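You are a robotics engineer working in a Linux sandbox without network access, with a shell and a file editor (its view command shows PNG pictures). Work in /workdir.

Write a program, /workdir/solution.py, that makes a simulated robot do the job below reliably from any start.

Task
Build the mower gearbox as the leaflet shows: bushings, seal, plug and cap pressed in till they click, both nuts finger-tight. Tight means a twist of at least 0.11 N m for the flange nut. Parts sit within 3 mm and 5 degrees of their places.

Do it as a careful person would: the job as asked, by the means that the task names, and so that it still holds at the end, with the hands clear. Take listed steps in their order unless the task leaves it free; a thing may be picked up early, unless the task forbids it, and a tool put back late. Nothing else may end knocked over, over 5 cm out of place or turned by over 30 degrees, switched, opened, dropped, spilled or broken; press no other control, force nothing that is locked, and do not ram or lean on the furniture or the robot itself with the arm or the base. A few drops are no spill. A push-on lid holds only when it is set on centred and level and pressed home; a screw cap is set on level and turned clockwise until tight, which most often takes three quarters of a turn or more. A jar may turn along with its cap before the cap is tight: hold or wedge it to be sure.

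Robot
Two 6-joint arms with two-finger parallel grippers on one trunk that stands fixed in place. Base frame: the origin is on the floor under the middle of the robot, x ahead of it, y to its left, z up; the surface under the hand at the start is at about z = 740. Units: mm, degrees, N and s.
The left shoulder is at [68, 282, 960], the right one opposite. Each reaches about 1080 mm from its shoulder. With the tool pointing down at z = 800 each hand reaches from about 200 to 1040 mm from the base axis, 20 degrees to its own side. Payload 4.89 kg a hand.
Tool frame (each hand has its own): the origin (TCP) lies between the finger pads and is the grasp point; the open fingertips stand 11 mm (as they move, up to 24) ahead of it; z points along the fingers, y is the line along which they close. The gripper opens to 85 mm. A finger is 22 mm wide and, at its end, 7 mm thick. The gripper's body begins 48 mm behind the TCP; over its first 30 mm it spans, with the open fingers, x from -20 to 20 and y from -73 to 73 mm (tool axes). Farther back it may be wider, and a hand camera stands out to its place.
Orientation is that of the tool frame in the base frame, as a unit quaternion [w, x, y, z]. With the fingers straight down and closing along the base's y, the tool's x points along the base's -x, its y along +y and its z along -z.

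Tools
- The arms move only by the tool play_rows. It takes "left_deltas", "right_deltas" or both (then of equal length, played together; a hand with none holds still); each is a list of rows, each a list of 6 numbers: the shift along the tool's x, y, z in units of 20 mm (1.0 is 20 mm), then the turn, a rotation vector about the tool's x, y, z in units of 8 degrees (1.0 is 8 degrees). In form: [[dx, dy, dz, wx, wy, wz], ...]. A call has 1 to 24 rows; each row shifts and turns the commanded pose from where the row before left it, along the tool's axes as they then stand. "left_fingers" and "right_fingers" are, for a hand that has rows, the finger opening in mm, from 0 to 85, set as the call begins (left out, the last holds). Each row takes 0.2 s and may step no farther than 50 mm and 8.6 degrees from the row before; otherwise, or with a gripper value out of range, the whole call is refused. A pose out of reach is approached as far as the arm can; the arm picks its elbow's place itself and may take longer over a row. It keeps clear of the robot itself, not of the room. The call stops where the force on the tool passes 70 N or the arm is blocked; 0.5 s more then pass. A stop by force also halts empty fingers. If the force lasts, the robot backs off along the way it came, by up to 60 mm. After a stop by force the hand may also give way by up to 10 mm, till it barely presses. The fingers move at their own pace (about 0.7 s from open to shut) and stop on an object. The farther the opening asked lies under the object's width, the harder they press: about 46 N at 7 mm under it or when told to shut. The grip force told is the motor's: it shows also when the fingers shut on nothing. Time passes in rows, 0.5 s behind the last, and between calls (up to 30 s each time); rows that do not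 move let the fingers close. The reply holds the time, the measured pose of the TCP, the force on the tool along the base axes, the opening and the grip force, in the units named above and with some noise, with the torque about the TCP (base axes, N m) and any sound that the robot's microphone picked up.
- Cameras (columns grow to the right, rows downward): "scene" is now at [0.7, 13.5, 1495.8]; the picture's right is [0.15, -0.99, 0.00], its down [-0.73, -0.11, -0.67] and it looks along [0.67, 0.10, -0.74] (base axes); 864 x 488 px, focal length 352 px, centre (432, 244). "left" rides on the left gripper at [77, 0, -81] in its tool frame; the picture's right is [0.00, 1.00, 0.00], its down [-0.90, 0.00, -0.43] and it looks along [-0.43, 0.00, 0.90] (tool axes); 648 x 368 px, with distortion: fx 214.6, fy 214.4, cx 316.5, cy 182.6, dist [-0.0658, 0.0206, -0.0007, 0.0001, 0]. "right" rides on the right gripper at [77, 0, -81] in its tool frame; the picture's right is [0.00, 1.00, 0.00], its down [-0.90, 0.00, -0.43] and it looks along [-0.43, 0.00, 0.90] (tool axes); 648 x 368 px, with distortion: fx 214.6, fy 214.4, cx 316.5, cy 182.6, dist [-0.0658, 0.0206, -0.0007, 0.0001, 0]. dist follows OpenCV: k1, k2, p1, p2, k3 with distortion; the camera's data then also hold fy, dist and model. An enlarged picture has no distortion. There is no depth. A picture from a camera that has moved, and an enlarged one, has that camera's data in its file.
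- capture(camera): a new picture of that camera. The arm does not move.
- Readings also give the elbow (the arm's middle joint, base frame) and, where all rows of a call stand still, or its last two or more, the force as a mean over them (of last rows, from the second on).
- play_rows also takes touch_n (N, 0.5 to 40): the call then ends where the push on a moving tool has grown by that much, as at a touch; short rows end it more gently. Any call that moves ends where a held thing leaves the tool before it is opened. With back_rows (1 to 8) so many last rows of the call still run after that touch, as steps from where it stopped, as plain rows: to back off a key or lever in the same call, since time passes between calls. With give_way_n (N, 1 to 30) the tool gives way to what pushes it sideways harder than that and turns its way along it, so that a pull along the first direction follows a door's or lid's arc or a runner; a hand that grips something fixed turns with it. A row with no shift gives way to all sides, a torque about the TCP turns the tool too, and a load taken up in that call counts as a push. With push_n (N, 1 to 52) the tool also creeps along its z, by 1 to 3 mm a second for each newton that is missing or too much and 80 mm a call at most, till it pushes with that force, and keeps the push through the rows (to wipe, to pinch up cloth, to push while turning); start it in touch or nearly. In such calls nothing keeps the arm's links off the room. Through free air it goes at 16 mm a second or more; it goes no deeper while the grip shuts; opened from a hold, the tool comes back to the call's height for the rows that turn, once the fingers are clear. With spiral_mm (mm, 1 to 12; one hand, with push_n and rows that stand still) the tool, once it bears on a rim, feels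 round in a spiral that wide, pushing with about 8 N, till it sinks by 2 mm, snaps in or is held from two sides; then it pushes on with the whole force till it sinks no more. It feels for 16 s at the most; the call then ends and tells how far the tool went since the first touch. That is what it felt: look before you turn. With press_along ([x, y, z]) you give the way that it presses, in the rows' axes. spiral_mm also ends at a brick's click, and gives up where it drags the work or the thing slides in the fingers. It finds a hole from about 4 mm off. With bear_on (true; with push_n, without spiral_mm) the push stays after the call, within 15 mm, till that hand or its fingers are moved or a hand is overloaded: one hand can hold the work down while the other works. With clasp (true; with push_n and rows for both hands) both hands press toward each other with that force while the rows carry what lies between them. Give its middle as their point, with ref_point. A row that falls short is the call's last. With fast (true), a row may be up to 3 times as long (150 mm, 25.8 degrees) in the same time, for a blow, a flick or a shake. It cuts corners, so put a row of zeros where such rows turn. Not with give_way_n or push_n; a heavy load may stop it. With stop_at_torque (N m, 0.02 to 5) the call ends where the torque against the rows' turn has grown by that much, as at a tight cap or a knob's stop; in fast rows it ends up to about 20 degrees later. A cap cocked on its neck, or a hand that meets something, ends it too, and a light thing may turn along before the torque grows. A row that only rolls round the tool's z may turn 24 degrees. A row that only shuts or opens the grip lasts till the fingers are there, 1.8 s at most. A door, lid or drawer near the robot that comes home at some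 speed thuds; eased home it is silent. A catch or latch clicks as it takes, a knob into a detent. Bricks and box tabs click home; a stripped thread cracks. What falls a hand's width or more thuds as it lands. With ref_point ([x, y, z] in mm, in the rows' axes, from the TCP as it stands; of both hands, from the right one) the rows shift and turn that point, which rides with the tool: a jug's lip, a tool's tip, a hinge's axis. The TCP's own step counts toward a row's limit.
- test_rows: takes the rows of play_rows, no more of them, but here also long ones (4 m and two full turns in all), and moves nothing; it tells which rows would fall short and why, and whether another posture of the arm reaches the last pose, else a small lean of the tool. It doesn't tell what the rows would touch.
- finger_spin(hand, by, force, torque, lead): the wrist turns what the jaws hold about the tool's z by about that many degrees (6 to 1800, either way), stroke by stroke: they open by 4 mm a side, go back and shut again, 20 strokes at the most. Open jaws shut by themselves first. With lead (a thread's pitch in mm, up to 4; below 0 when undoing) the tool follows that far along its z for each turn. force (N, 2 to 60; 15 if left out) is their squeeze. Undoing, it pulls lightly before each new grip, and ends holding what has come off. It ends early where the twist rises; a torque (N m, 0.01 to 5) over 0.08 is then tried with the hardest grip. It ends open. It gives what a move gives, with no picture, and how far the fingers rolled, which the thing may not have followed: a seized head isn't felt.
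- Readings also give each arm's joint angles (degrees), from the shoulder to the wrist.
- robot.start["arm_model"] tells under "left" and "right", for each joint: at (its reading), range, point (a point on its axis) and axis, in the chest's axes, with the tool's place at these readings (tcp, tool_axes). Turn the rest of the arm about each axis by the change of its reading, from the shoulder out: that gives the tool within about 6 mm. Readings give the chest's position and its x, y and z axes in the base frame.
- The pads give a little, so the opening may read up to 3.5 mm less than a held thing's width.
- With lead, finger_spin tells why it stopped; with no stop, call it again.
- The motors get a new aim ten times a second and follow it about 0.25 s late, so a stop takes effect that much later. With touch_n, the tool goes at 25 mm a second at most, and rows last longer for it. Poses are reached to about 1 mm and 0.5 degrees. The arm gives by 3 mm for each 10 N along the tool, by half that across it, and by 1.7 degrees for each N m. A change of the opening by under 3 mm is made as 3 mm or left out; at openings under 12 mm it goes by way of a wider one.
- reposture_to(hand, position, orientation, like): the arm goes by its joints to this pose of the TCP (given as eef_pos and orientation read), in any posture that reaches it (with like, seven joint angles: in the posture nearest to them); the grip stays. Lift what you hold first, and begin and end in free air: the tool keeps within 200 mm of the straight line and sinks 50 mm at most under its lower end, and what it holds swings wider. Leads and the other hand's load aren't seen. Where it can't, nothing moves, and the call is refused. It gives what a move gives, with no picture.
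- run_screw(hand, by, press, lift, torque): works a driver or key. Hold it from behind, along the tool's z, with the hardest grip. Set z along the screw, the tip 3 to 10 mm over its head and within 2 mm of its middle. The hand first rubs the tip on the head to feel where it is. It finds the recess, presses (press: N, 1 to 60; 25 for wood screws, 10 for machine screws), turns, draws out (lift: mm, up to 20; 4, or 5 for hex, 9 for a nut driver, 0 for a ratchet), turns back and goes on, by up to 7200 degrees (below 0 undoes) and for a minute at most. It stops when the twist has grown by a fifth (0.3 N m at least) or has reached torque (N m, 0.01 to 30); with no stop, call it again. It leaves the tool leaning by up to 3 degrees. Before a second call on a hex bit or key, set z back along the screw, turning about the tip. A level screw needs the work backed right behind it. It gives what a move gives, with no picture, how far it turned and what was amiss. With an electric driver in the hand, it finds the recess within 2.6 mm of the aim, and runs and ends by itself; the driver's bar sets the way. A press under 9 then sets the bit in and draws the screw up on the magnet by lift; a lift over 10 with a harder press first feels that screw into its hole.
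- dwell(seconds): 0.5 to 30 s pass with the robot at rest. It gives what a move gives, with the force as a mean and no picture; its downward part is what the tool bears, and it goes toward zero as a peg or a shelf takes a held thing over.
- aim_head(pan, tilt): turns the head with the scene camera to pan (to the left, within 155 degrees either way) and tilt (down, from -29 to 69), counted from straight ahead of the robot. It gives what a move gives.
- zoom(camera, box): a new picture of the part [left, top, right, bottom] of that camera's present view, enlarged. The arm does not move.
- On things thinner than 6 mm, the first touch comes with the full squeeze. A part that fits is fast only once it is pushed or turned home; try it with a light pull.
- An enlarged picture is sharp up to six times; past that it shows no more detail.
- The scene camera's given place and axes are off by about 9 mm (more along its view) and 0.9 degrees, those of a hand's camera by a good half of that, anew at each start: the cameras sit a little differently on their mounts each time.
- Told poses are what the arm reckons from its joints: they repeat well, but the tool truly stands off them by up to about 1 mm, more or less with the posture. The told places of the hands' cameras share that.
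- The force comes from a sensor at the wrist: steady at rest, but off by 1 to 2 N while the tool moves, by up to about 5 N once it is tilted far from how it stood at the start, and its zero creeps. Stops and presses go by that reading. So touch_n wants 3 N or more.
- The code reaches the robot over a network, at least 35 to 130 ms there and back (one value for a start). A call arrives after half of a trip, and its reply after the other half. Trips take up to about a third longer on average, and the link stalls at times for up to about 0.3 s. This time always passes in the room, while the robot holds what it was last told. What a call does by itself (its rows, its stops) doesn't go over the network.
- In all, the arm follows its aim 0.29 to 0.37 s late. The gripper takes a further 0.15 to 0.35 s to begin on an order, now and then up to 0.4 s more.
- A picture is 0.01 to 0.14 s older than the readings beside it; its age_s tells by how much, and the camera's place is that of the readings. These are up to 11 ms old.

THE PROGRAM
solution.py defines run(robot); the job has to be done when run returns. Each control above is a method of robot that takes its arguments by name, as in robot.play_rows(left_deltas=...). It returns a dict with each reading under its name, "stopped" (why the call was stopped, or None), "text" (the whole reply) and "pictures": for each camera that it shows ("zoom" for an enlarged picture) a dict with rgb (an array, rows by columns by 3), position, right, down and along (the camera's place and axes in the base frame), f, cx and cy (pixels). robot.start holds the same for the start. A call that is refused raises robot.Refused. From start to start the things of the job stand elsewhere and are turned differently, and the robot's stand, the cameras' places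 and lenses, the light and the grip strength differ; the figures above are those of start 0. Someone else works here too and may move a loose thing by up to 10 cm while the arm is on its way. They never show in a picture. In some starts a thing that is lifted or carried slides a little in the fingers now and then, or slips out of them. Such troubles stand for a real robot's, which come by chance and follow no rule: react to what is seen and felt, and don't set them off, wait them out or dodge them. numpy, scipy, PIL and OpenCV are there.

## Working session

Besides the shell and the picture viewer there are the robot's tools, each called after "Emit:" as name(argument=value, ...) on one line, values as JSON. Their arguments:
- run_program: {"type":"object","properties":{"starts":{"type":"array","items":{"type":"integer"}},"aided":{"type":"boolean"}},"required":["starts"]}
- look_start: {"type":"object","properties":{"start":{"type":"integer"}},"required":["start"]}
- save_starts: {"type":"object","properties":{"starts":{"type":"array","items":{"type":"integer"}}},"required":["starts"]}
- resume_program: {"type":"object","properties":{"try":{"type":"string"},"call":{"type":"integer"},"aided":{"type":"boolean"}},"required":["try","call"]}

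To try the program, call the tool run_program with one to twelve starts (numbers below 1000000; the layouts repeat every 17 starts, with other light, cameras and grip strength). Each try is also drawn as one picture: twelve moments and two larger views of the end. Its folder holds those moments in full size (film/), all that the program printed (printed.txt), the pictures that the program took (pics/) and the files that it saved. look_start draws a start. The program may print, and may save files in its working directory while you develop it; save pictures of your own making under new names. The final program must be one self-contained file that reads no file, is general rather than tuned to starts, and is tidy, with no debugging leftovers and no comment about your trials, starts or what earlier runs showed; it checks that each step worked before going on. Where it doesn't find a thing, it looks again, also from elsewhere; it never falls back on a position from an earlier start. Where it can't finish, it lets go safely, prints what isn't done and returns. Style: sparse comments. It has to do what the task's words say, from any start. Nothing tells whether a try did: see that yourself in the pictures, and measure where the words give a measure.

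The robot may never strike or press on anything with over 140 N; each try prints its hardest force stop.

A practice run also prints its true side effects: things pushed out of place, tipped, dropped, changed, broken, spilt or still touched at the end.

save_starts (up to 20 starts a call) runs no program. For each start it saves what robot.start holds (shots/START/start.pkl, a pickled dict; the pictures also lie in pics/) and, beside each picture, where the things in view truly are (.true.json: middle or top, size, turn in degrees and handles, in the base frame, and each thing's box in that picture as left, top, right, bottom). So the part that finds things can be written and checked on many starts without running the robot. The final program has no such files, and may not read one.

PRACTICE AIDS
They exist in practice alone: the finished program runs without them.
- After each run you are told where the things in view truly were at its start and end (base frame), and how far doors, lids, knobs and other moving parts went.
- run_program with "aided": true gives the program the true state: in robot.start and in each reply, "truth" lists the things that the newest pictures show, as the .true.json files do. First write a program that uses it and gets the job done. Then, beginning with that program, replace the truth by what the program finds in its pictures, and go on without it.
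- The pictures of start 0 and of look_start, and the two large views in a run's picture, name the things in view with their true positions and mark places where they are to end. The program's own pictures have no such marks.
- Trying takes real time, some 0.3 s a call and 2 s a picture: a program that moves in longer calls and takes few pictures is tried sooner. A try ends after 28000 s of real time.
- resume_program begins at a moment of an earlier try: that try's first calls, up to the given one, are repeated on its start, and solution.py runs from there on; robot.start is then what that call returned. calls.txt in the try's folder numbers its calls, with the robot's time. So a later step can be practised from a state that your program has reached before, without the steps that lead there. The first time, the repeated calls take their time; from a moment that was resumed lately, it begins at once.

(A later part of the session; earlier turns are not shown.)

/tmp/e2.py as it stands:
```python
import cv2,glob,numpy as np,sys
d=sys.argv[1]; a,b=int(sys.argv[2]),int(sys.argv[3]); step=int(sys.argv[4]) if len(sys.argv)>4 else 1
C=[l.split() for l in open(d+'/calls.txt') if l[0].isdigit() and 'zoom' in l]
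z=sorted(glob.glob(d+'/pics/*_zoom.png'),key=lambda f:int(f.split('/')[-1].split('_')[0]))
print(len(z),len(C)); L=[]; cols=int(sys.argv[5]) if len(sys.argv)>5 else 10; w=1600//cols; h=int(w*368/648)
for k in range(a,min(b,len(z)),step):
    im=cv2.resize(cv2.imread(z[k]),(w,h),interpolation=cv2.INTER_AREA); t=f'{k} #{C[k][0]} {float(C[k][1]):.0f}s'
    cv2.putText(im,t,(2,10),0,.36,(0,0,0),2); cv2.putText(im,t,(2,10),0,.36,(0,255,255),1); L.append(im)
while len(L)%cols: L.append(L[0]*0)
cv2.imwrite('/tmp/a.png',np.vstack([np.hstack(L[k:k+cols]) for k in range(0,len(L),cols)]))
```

View /tmp/a.png

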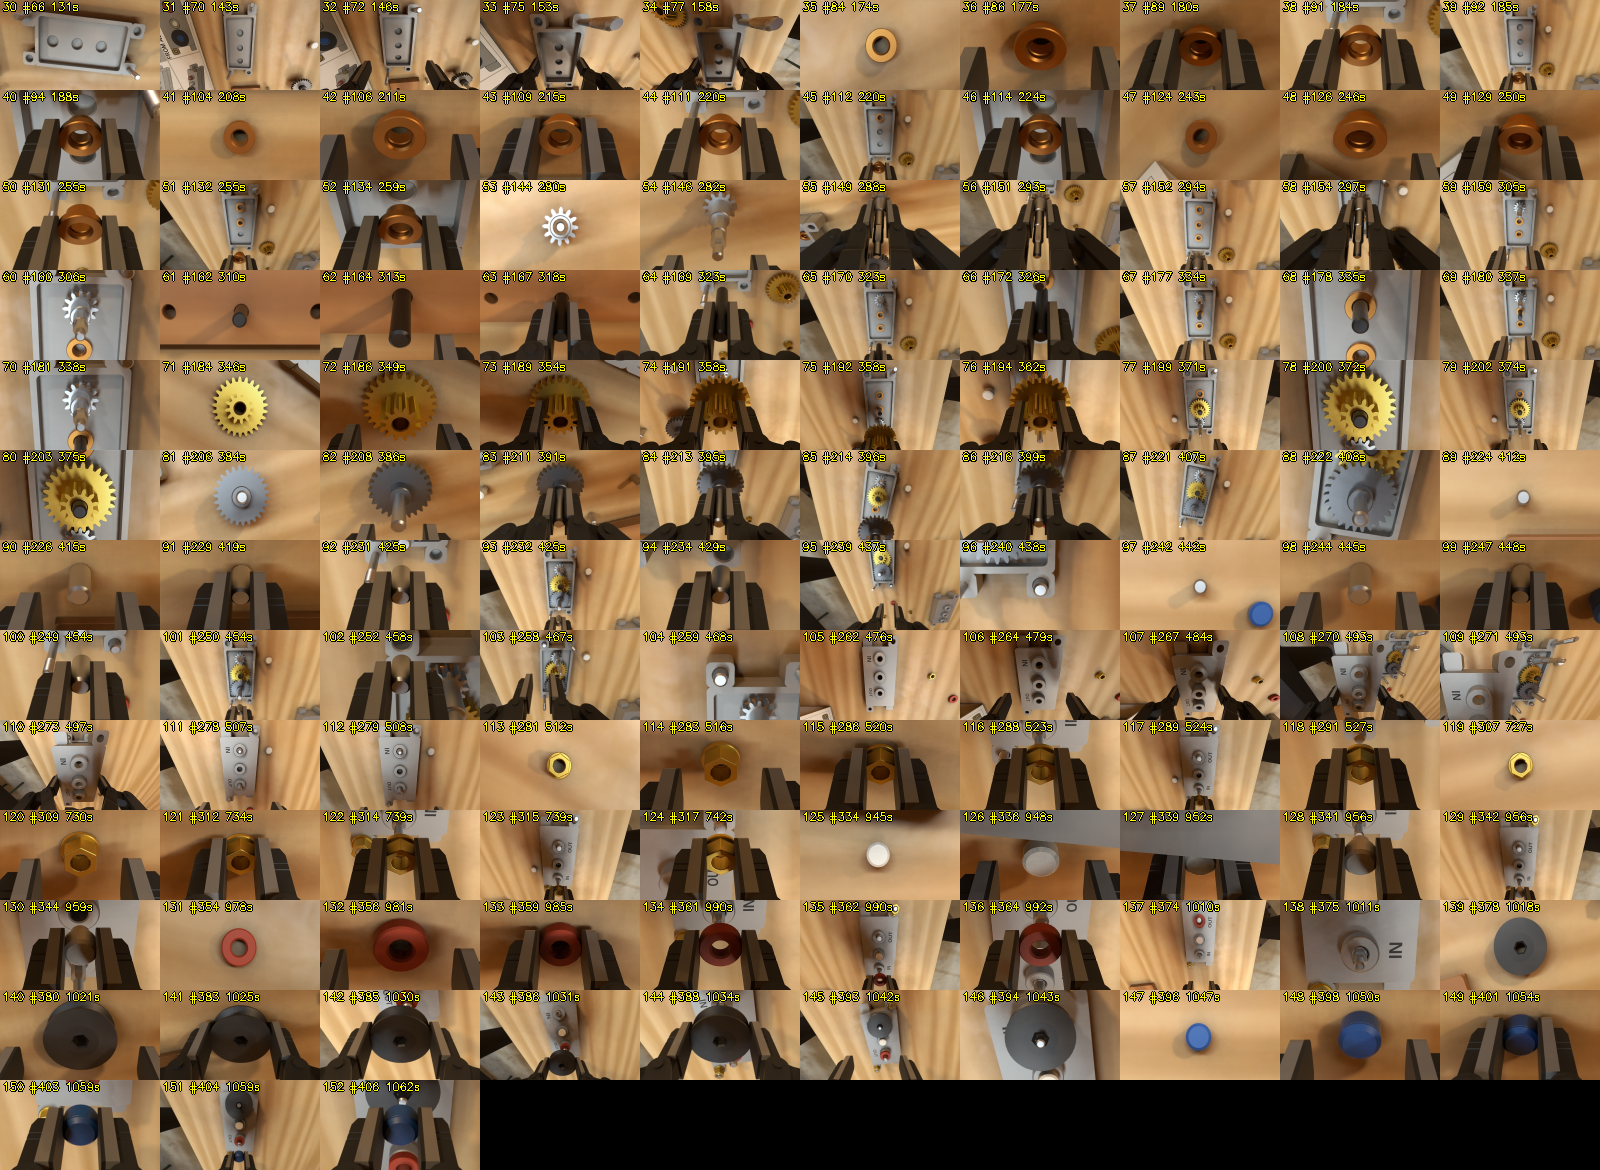

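```bash
cd /workdir; python3 /tmp/e2.py runs/029_start113 30 230 1 12; cp /tmp/a.png /tmp/s113.png; python3 /tmp/e2.py runs/029_start120 30 230 1 12; cp /tmp/a.png /tmp/s120.png; python3 /tmp/e2.py runs/029_start122 30 230 1 12; cp /tmp/a.png /tmp/s122.png; for s in $(seq 113 124); do echo $s $(grep -c zoom runs/029_start$s/calls.txt) $(grep -c finger_spin runs/029_start$s/calls.txt) $(grep -c dwell runs/029_start$s/calls.txt); done
```

```text
207 207
173 173
198 198
113 207 16 0
114 149 16 0
115 157 16 0
116 153 16 0
117 149 16 0
118 149 16 0
119 149 16 0
120 173 16 0
121 153 16 0
122 198 16 0
123 155 16 0
124 149 16 0
```

View /tmp/s113.png

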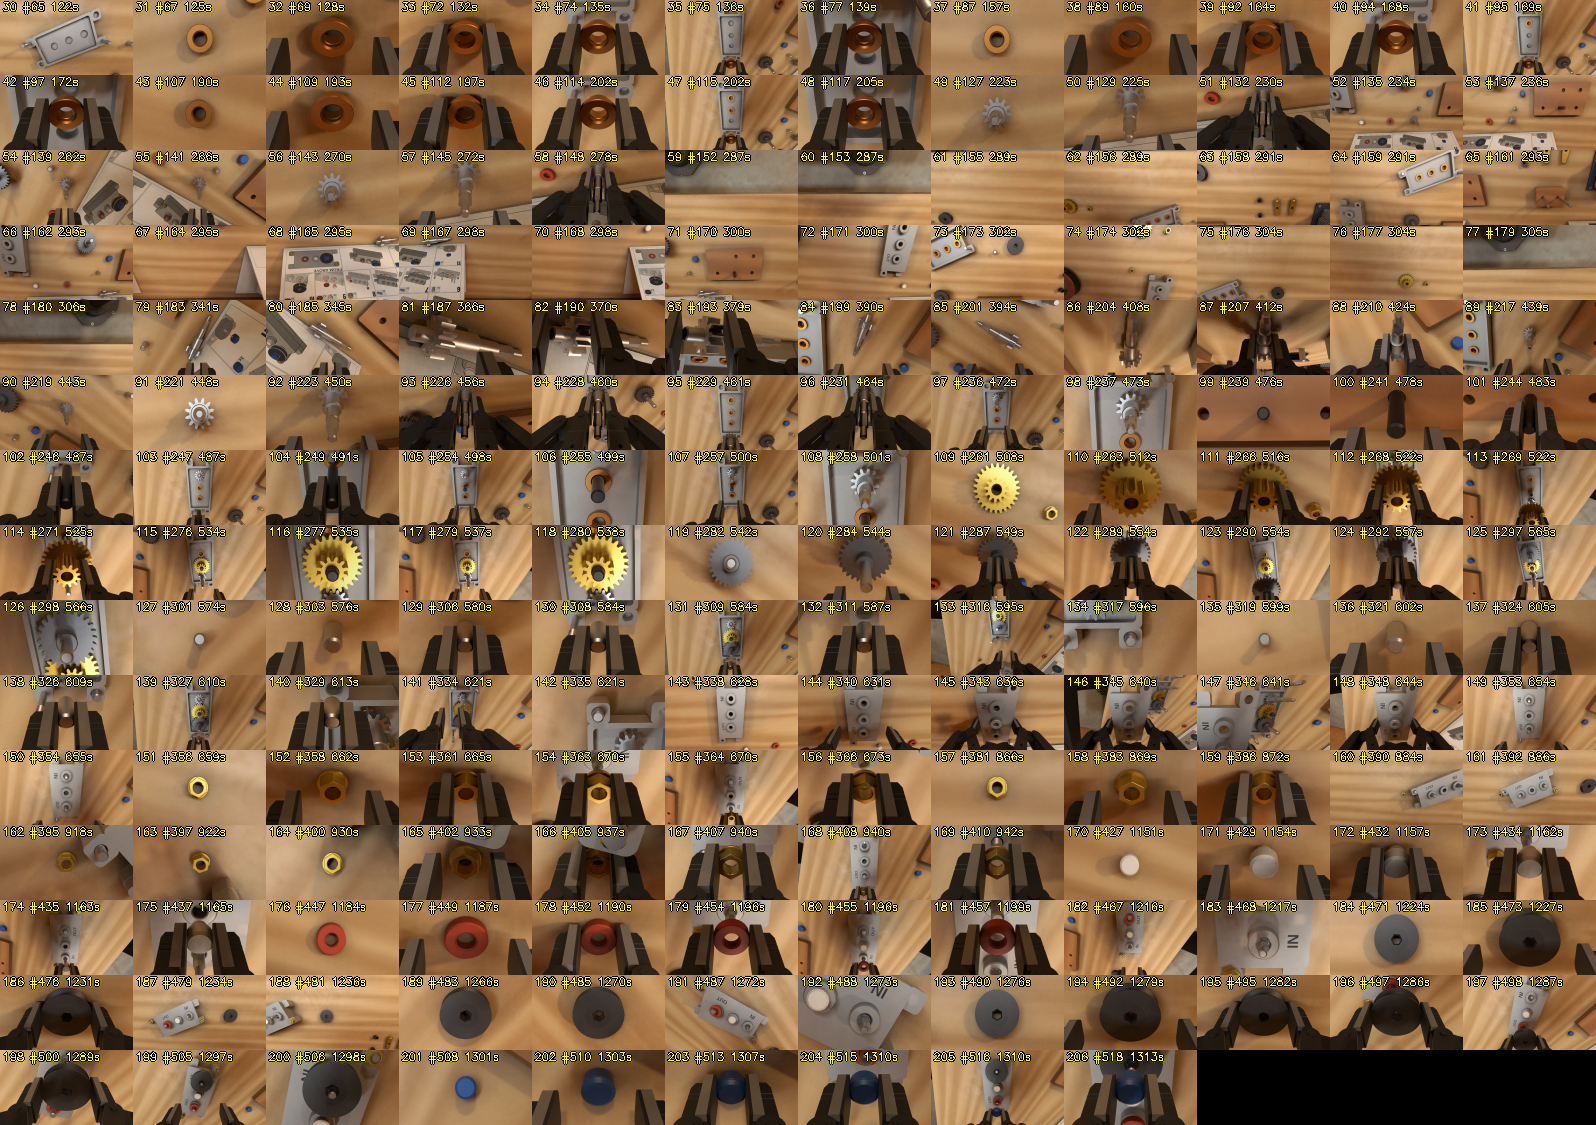

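View /tmp/s120.png

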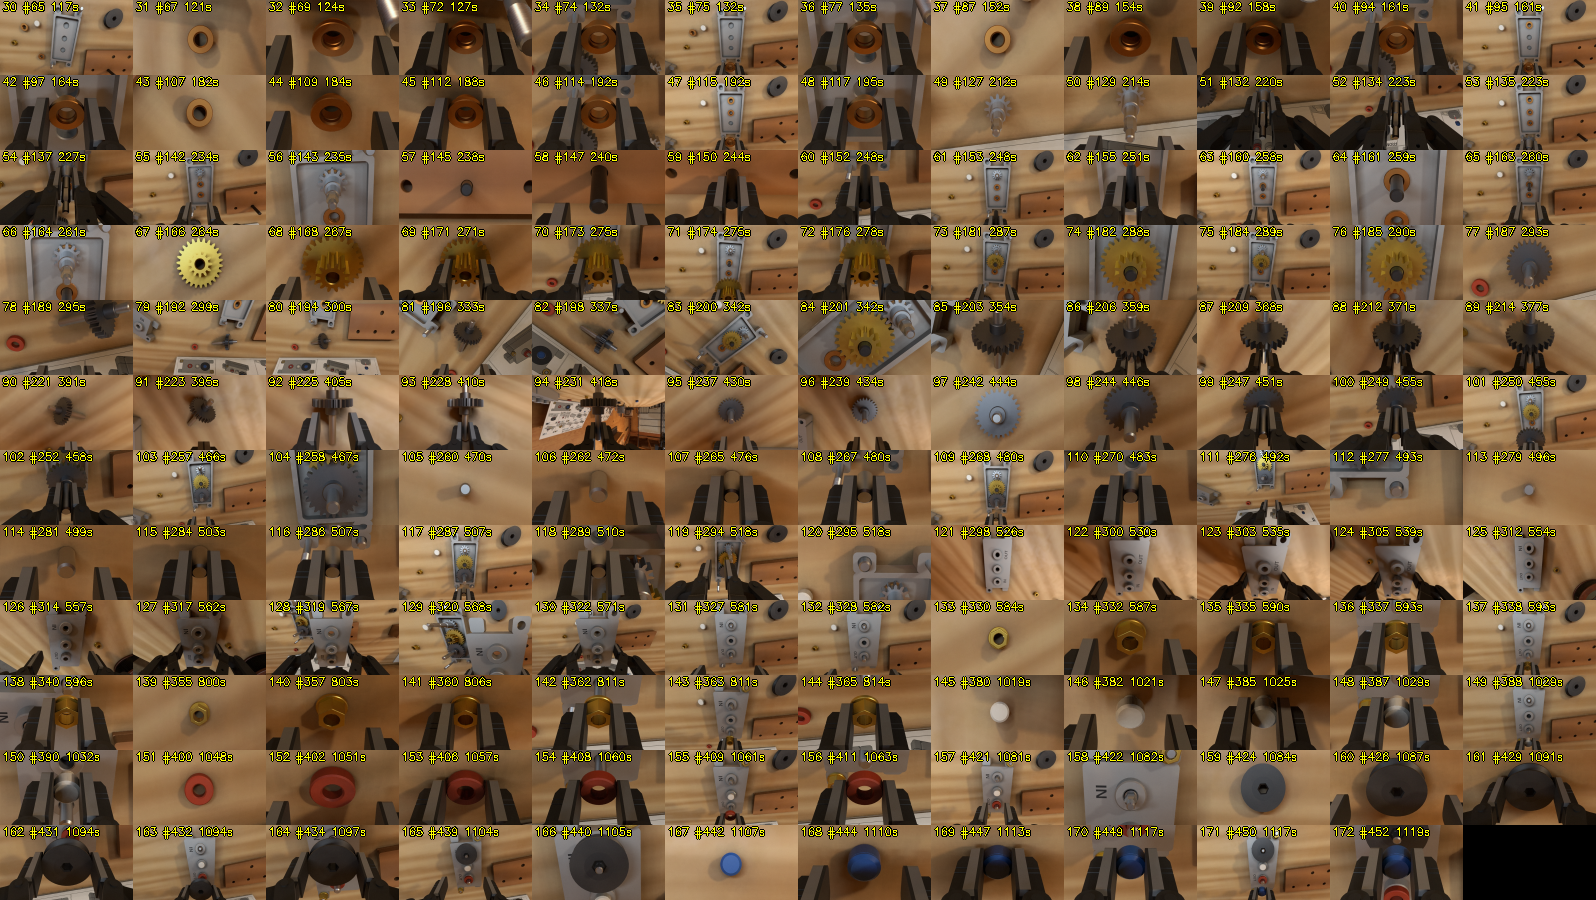

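View /tmp/s122.png

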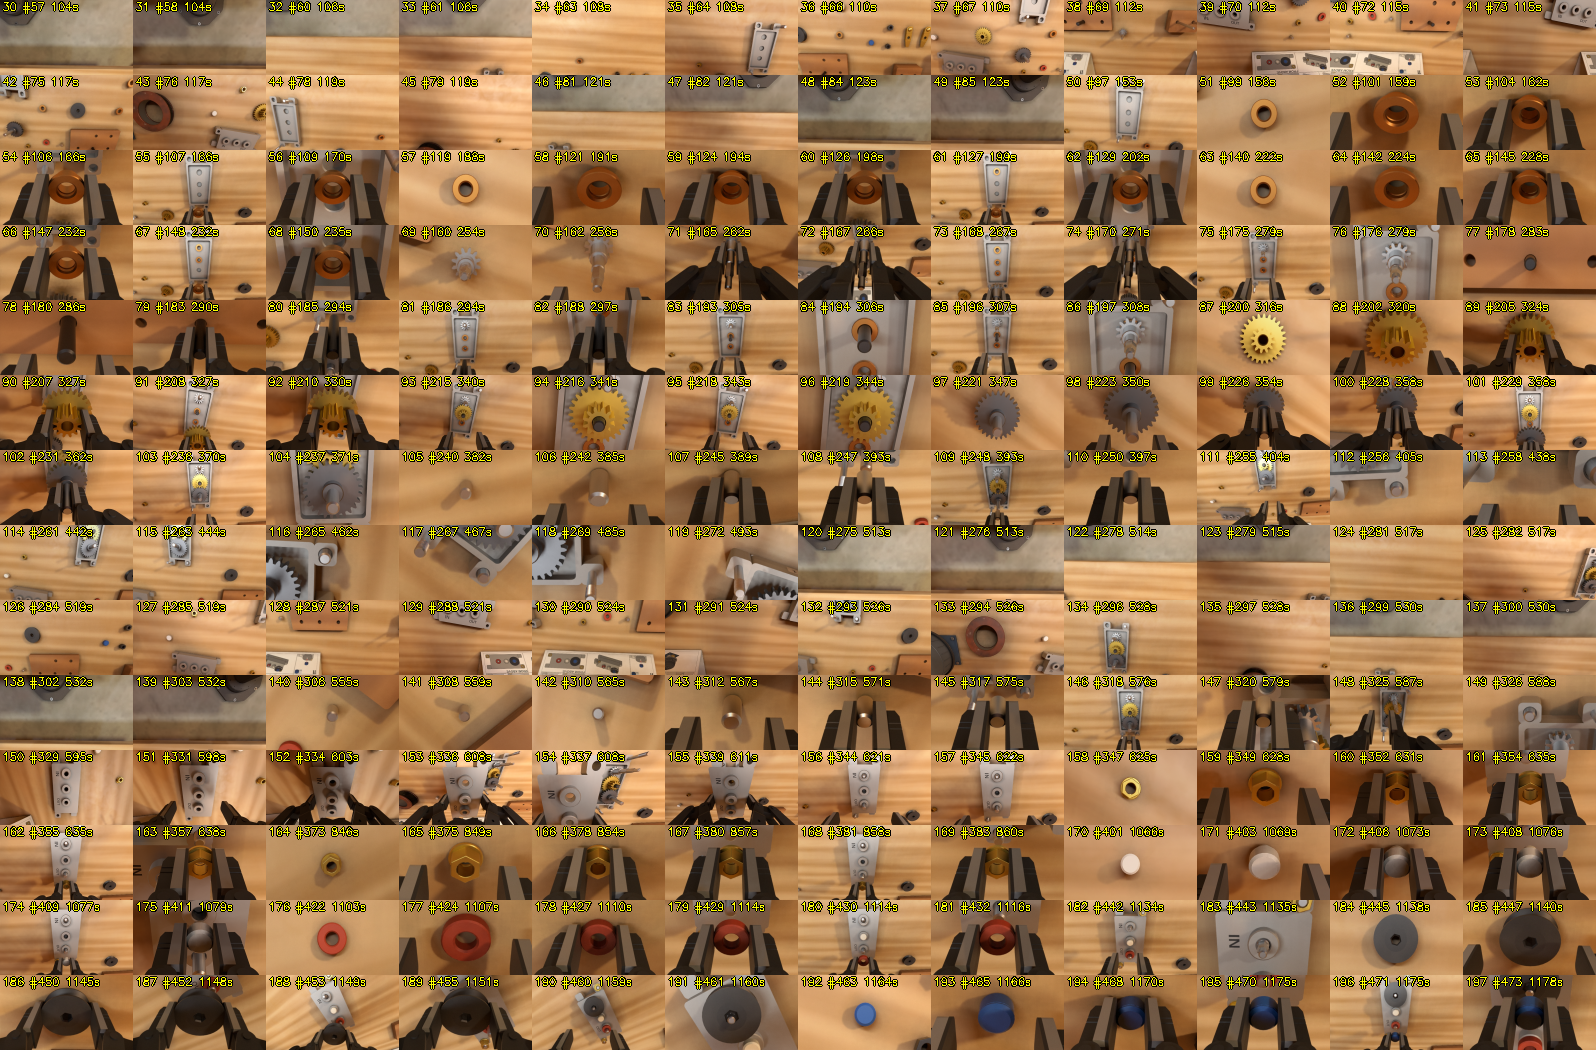

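```bash
cd /workdir; python3 /tmp/e2.py runs/029_start122 105 120 1 4; cp /tmp/a.png /tmp/s122.png;  python3 /tmp/e2.py runs/029_start120 77 85 1 4; cp /tmp/a.png /tmp/s120.png; sed -n 250,275p runs/029_start122/calls.txt | tr '\n' ';'
```

```text
198 198
173 173
250 396.7 s zoom;251 398.4 s play_rows;252 400.8 s play_rows;253 402.1 s play_rows;254 404.2 s play_rows;255 404.3 s zoom;256 405.2 s zoom;257 437.7 s play_rows;258 437.9 s zoom;259 439.6 s play_rows;260 441.8 s play_rows;261 441.9 s zoom;262 443.6 s play_rows;263 443.8 s zoom;264 461.9 s play_rows;265 462.0 s zoom;266 466.4 s play_rows;267 466.6 s zoom;268 485.1 s play_rows;269 485.3 s zoom;270 490.9 s play_rows;271 492.5 s play_rows;272 492.6 s zoom;273 509.6 s play_rows;274 512.5 s play_rows;275 512.7 s zoom;
```

View /tmp/s122.png

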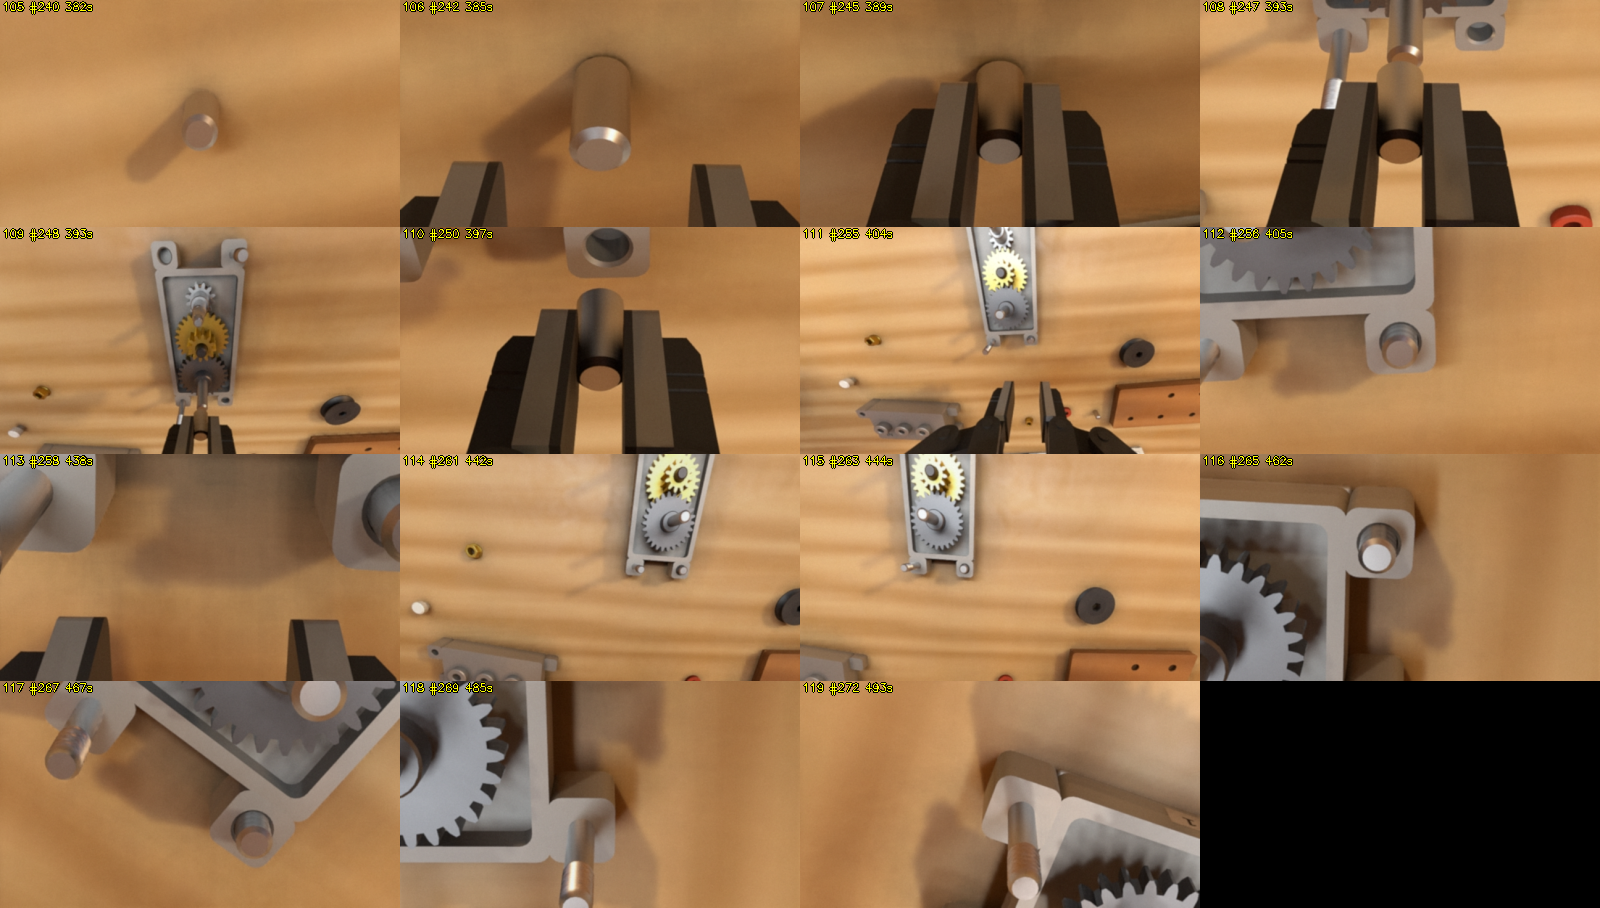

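View /tmp/s120.png

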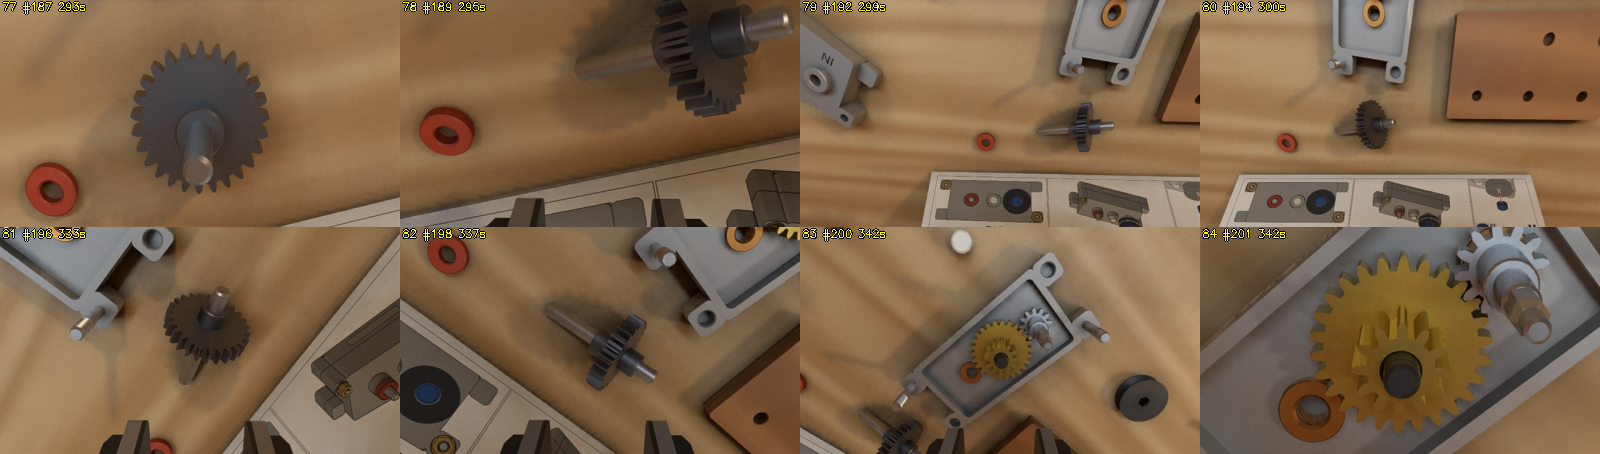

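```bash
cd /workdir; cat > /tmp/e3.py <<'EOF'
import difflib
def calls(d):
    L=[l.split() for l in open(d+'/calls.txt') if l[0].isdigit()]; t=0; out=[]
    for n,s,_,k in L: out.append((int(n),round(float(s)-t,1),k)); t=float(s)
    return out
A,B=calls('runs/029_start121'),calls('runs/028_start104')
def groups(C):
    G=[[]]
    for c in C:
        G[-1].append(c)
        if c[2]=='zoom': G.append([])
    return G
GA,GB=groups(A),groups(B); print(len(A),len(B),len(GA),len(GB))
for k,(a,b) in enumerate(zip(GA,GB)):
    if k>29 and (len(a)!=len(b) or len(a)>4): print(k,a[0][0],[c[1] for c in a],'|',b[0][0],[c[1] for c in b])
EOF
python3 /tmp/e3.py; sed -n '/^#7[5-9] /p;/^#8[0-3] /p;/^#9[5-9] /p;/^#10[0-3] /p' runs/028_start104/log.txt | cut -c1-200
```

```text
416 414 154 154
30 55 [28.9, 1.9, 1.6, 1.6, 4.6, 5.4, 2.0, 1.6, 1.6, 5.6, 1.2, 0.1] | 55 [29.9, 1.8, 1.5, 1.5, 4.6, 5.4, 1.8, 1.5, 1.6, 5.6, 1.1, 0.1]
35 78 [2.2, 2.0, 1.6, 2.4, 4.3, 3.6, 0.2] | 78 [2.3, 2.2, 1.5, 2.3, 3.9, 4.4, 0.2]
41 95 [1.7, 1.7, 1.6, 1.3, 1.6, 1.8, 3.2, 1.6, 4.7, 0.1] | 95 [1.7, 1.9, 1.3, 1.3, 1.7, 1.8, 3.1, 1.5, 4.8, 0.1]
47 115 [1.9, 2.0, 1.5, 1.3, 1.8, 1.8, 3.2, 1.5, 4.3, 0.1] | 115 [1.8, 1.9, 1.5, 1.2, 1.8, 1.6, 3.2, 1.5, 4.6, 0.1]
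53 135 [1.8, 1.9, 1.4, 3.5, 1.8, 1.7, 3.2, 1.5, 4.4, 0.1] | 135 [1.7, 2.0, 1.5, 3.5, 1.9, 1.7, 3.1, 1.5, 4.3, 0.1]
59 155 [1.9, 2.5, 1.6, 2.0, 0.2] | 155 [1.9, 2.3, 1.6, 1.9, 0.1]
67 173 [1.8, 2.4, 1.6, 1.8, 0.2] | 173 [1.7, 2.5, 1.5, 1.8, 0.1]
77 195 [1.9, 4.4, 1.4, 1.8, 0.1] | 195 [1.8, 4.4, 1.5, 1.7, 0.2]
87 217 [1.9, 2.8, 1.6, 2.0, 0.2] | 217 [1.8, 2.8, 1.6, 1.7, 0.1]
95 235 [1.8, 2.4, 1.6, 2.2, 0.2] | 235 [1.8, 2.3, 1.5, 2.0, 0.1]
103 253 [1.8, 1.8, 1.8, 2.0, 2.0, 0.2] | 253 [1.6, 2.3, 1.5, 1.9, 0.2]
111 274 [2.1, 4.7, 1.6, 1.8, 0.1] | 273 [2.1, 4.8, 1.5, 1.8, 0.1]
119 292 [1.7, 1.9, 1.6, 1.2, 19.7, 29.1, 19.9, 27.4, 29.2, 1.2, 19.4, 27.6, 14.8, 1.2, 4.1, 0.2] | 291 [1.7, 1.5, 1.7, 2.0, 1.2, 18.9, 1.1, 27.9, 19.0, 26.5, 1.2, 28.5, 19.1, 26.5, 23.3, 1.1, 4.0, 0.1]
125 318 [1.7, 1.9, 1.5, 1.3, 19.6, 28.5, 19.6, 1.2, 27.8, 28.9, 19.6, 1.2, 27.1, 15.4, 1.2, 5.7, 0.2] | 319 [1.7, 1.8, 1.4, 1.1, 19.6, 27.9, 18.9, 26.7, 28.8, 19.4, 27.0, 14.3, 1.1, 5.7, 0.1]
131 345 [1.7, 1.8, 1.4, 1.3, 2.2, 1.6, 3.1, 1.6, 3.6, 0.2] | 344 [1.8, 2.1, 1.5, 1.2, 1.5, 1.8, 3.2, 1.5, 4.2, 0.2]
137 365 [1.8, 2.8, 1.6, 1.4, 1.6, 2.4, 2.4, 1.3, 1.9, 0.2] | 364 [1.8, 2.8, 1.9, 1.4, 1.7, 2.4, 3.1, 2.1, 2.0, 0.1]
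145 389 [1.7, 3.3, 1.6, 1.6, 0.1] | 388 [1.7, 3.1, 1.5, 1.5, 0.1]
153 407 [1.7, 1.6, 1.8, 2.0, 1.4, 1.6, 1.5, 3.2, 1.6, 3.8] | 406 [1.8, 2.0, 1.5, 1.2, 1.7, 1.7, 3.1, 1.6, 3.9]
#76 t=157.2 r=567  right=20 [537.7, -92.6, 791.9] F[0.2, -0.4, -5.2] w76.0 
#78 t=159.6 r=591  right=4 [538.0, -92.7, 774.6] F[0.0, -0.4, -5.6] w76.0 
#79 t=161.8 r=610  touch_n=5 right=10 [538.2, -91.5, 761.2] F[0.1, -0.5, -5.5] w76.0 stopped in row 8 (right hand): TOUCH
#80 t=163.3 r=618  right=2 right_fingers=85.0 [538.3, -91.5, 761.4] F[0.1, -0.4, -0.1] w85.3 
#81 t=165.6 r=632  right=8 [537.6, -91.7, 844.2] F[0.2, 0.0, -0.5] w85.3 
#82 t=169.5 r=656  right=14 [397.0, -519.2, 1010.2] F[0.6, 0.1, -0.4] w85.3 
#83 t=173.9 r=675  left=14 left_fingers=40.0 [590.2, 18.2, 904.1] F[0.0, 0.0, -0.1] w40.0 
#95 t=191.2 r=772  left=4 [542.9, -47.9, 786.0] F[-0.2, -0.2, -0.2] w21.6 
#96 t=193.1 r=780  touch_n=8 left=8 [542.7, -47.5, 776.0] F[-0.1, -0.1, -0.1] w21.6 stopped in row 6 (left hand): TOUCH
#97 t=194.4 r=784  left=2 left_fingers=30.6 [542.8, -47.6, 776.0] F[0.0, -0.1, 0.2] w30.4 
#98 t=195.7 r=788  left=2 [543.1, -47.1, 789.1] F[-0.3, -0.2, -0.1] w30.4 
#99 t=197.4 r=793  left=2 left_fingers=0.0 [543.0, -47.2, 789.1] F[-0.4, -0.2, -0.3] w0.0 
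#100 t=199.2 r=799  touch_n=4 left=8 [543.5, -47.0, 781.3] F[0.2, -0.1, 0.9] w0.0 stopped in row 5 (left hand): TOUCH
#101 t=202.3 r=816  push_n=50 left=12 [543.7, -47.0, 779.9] F[-11.2, 9.1, 50.0] w0.0 heard: snap
#102 t=203.8 r=824  left=4 left_fingers=0.0 [542.4, -47.2, 786.3] F[0.3, -0.1, -0.2] w0.0 
#103 t=208.6 r=835  left=18 left_fingers=40.0 [970.8, 230.6, 917.2] F[-0.4, 0.0, -0.3] w40.0 
```

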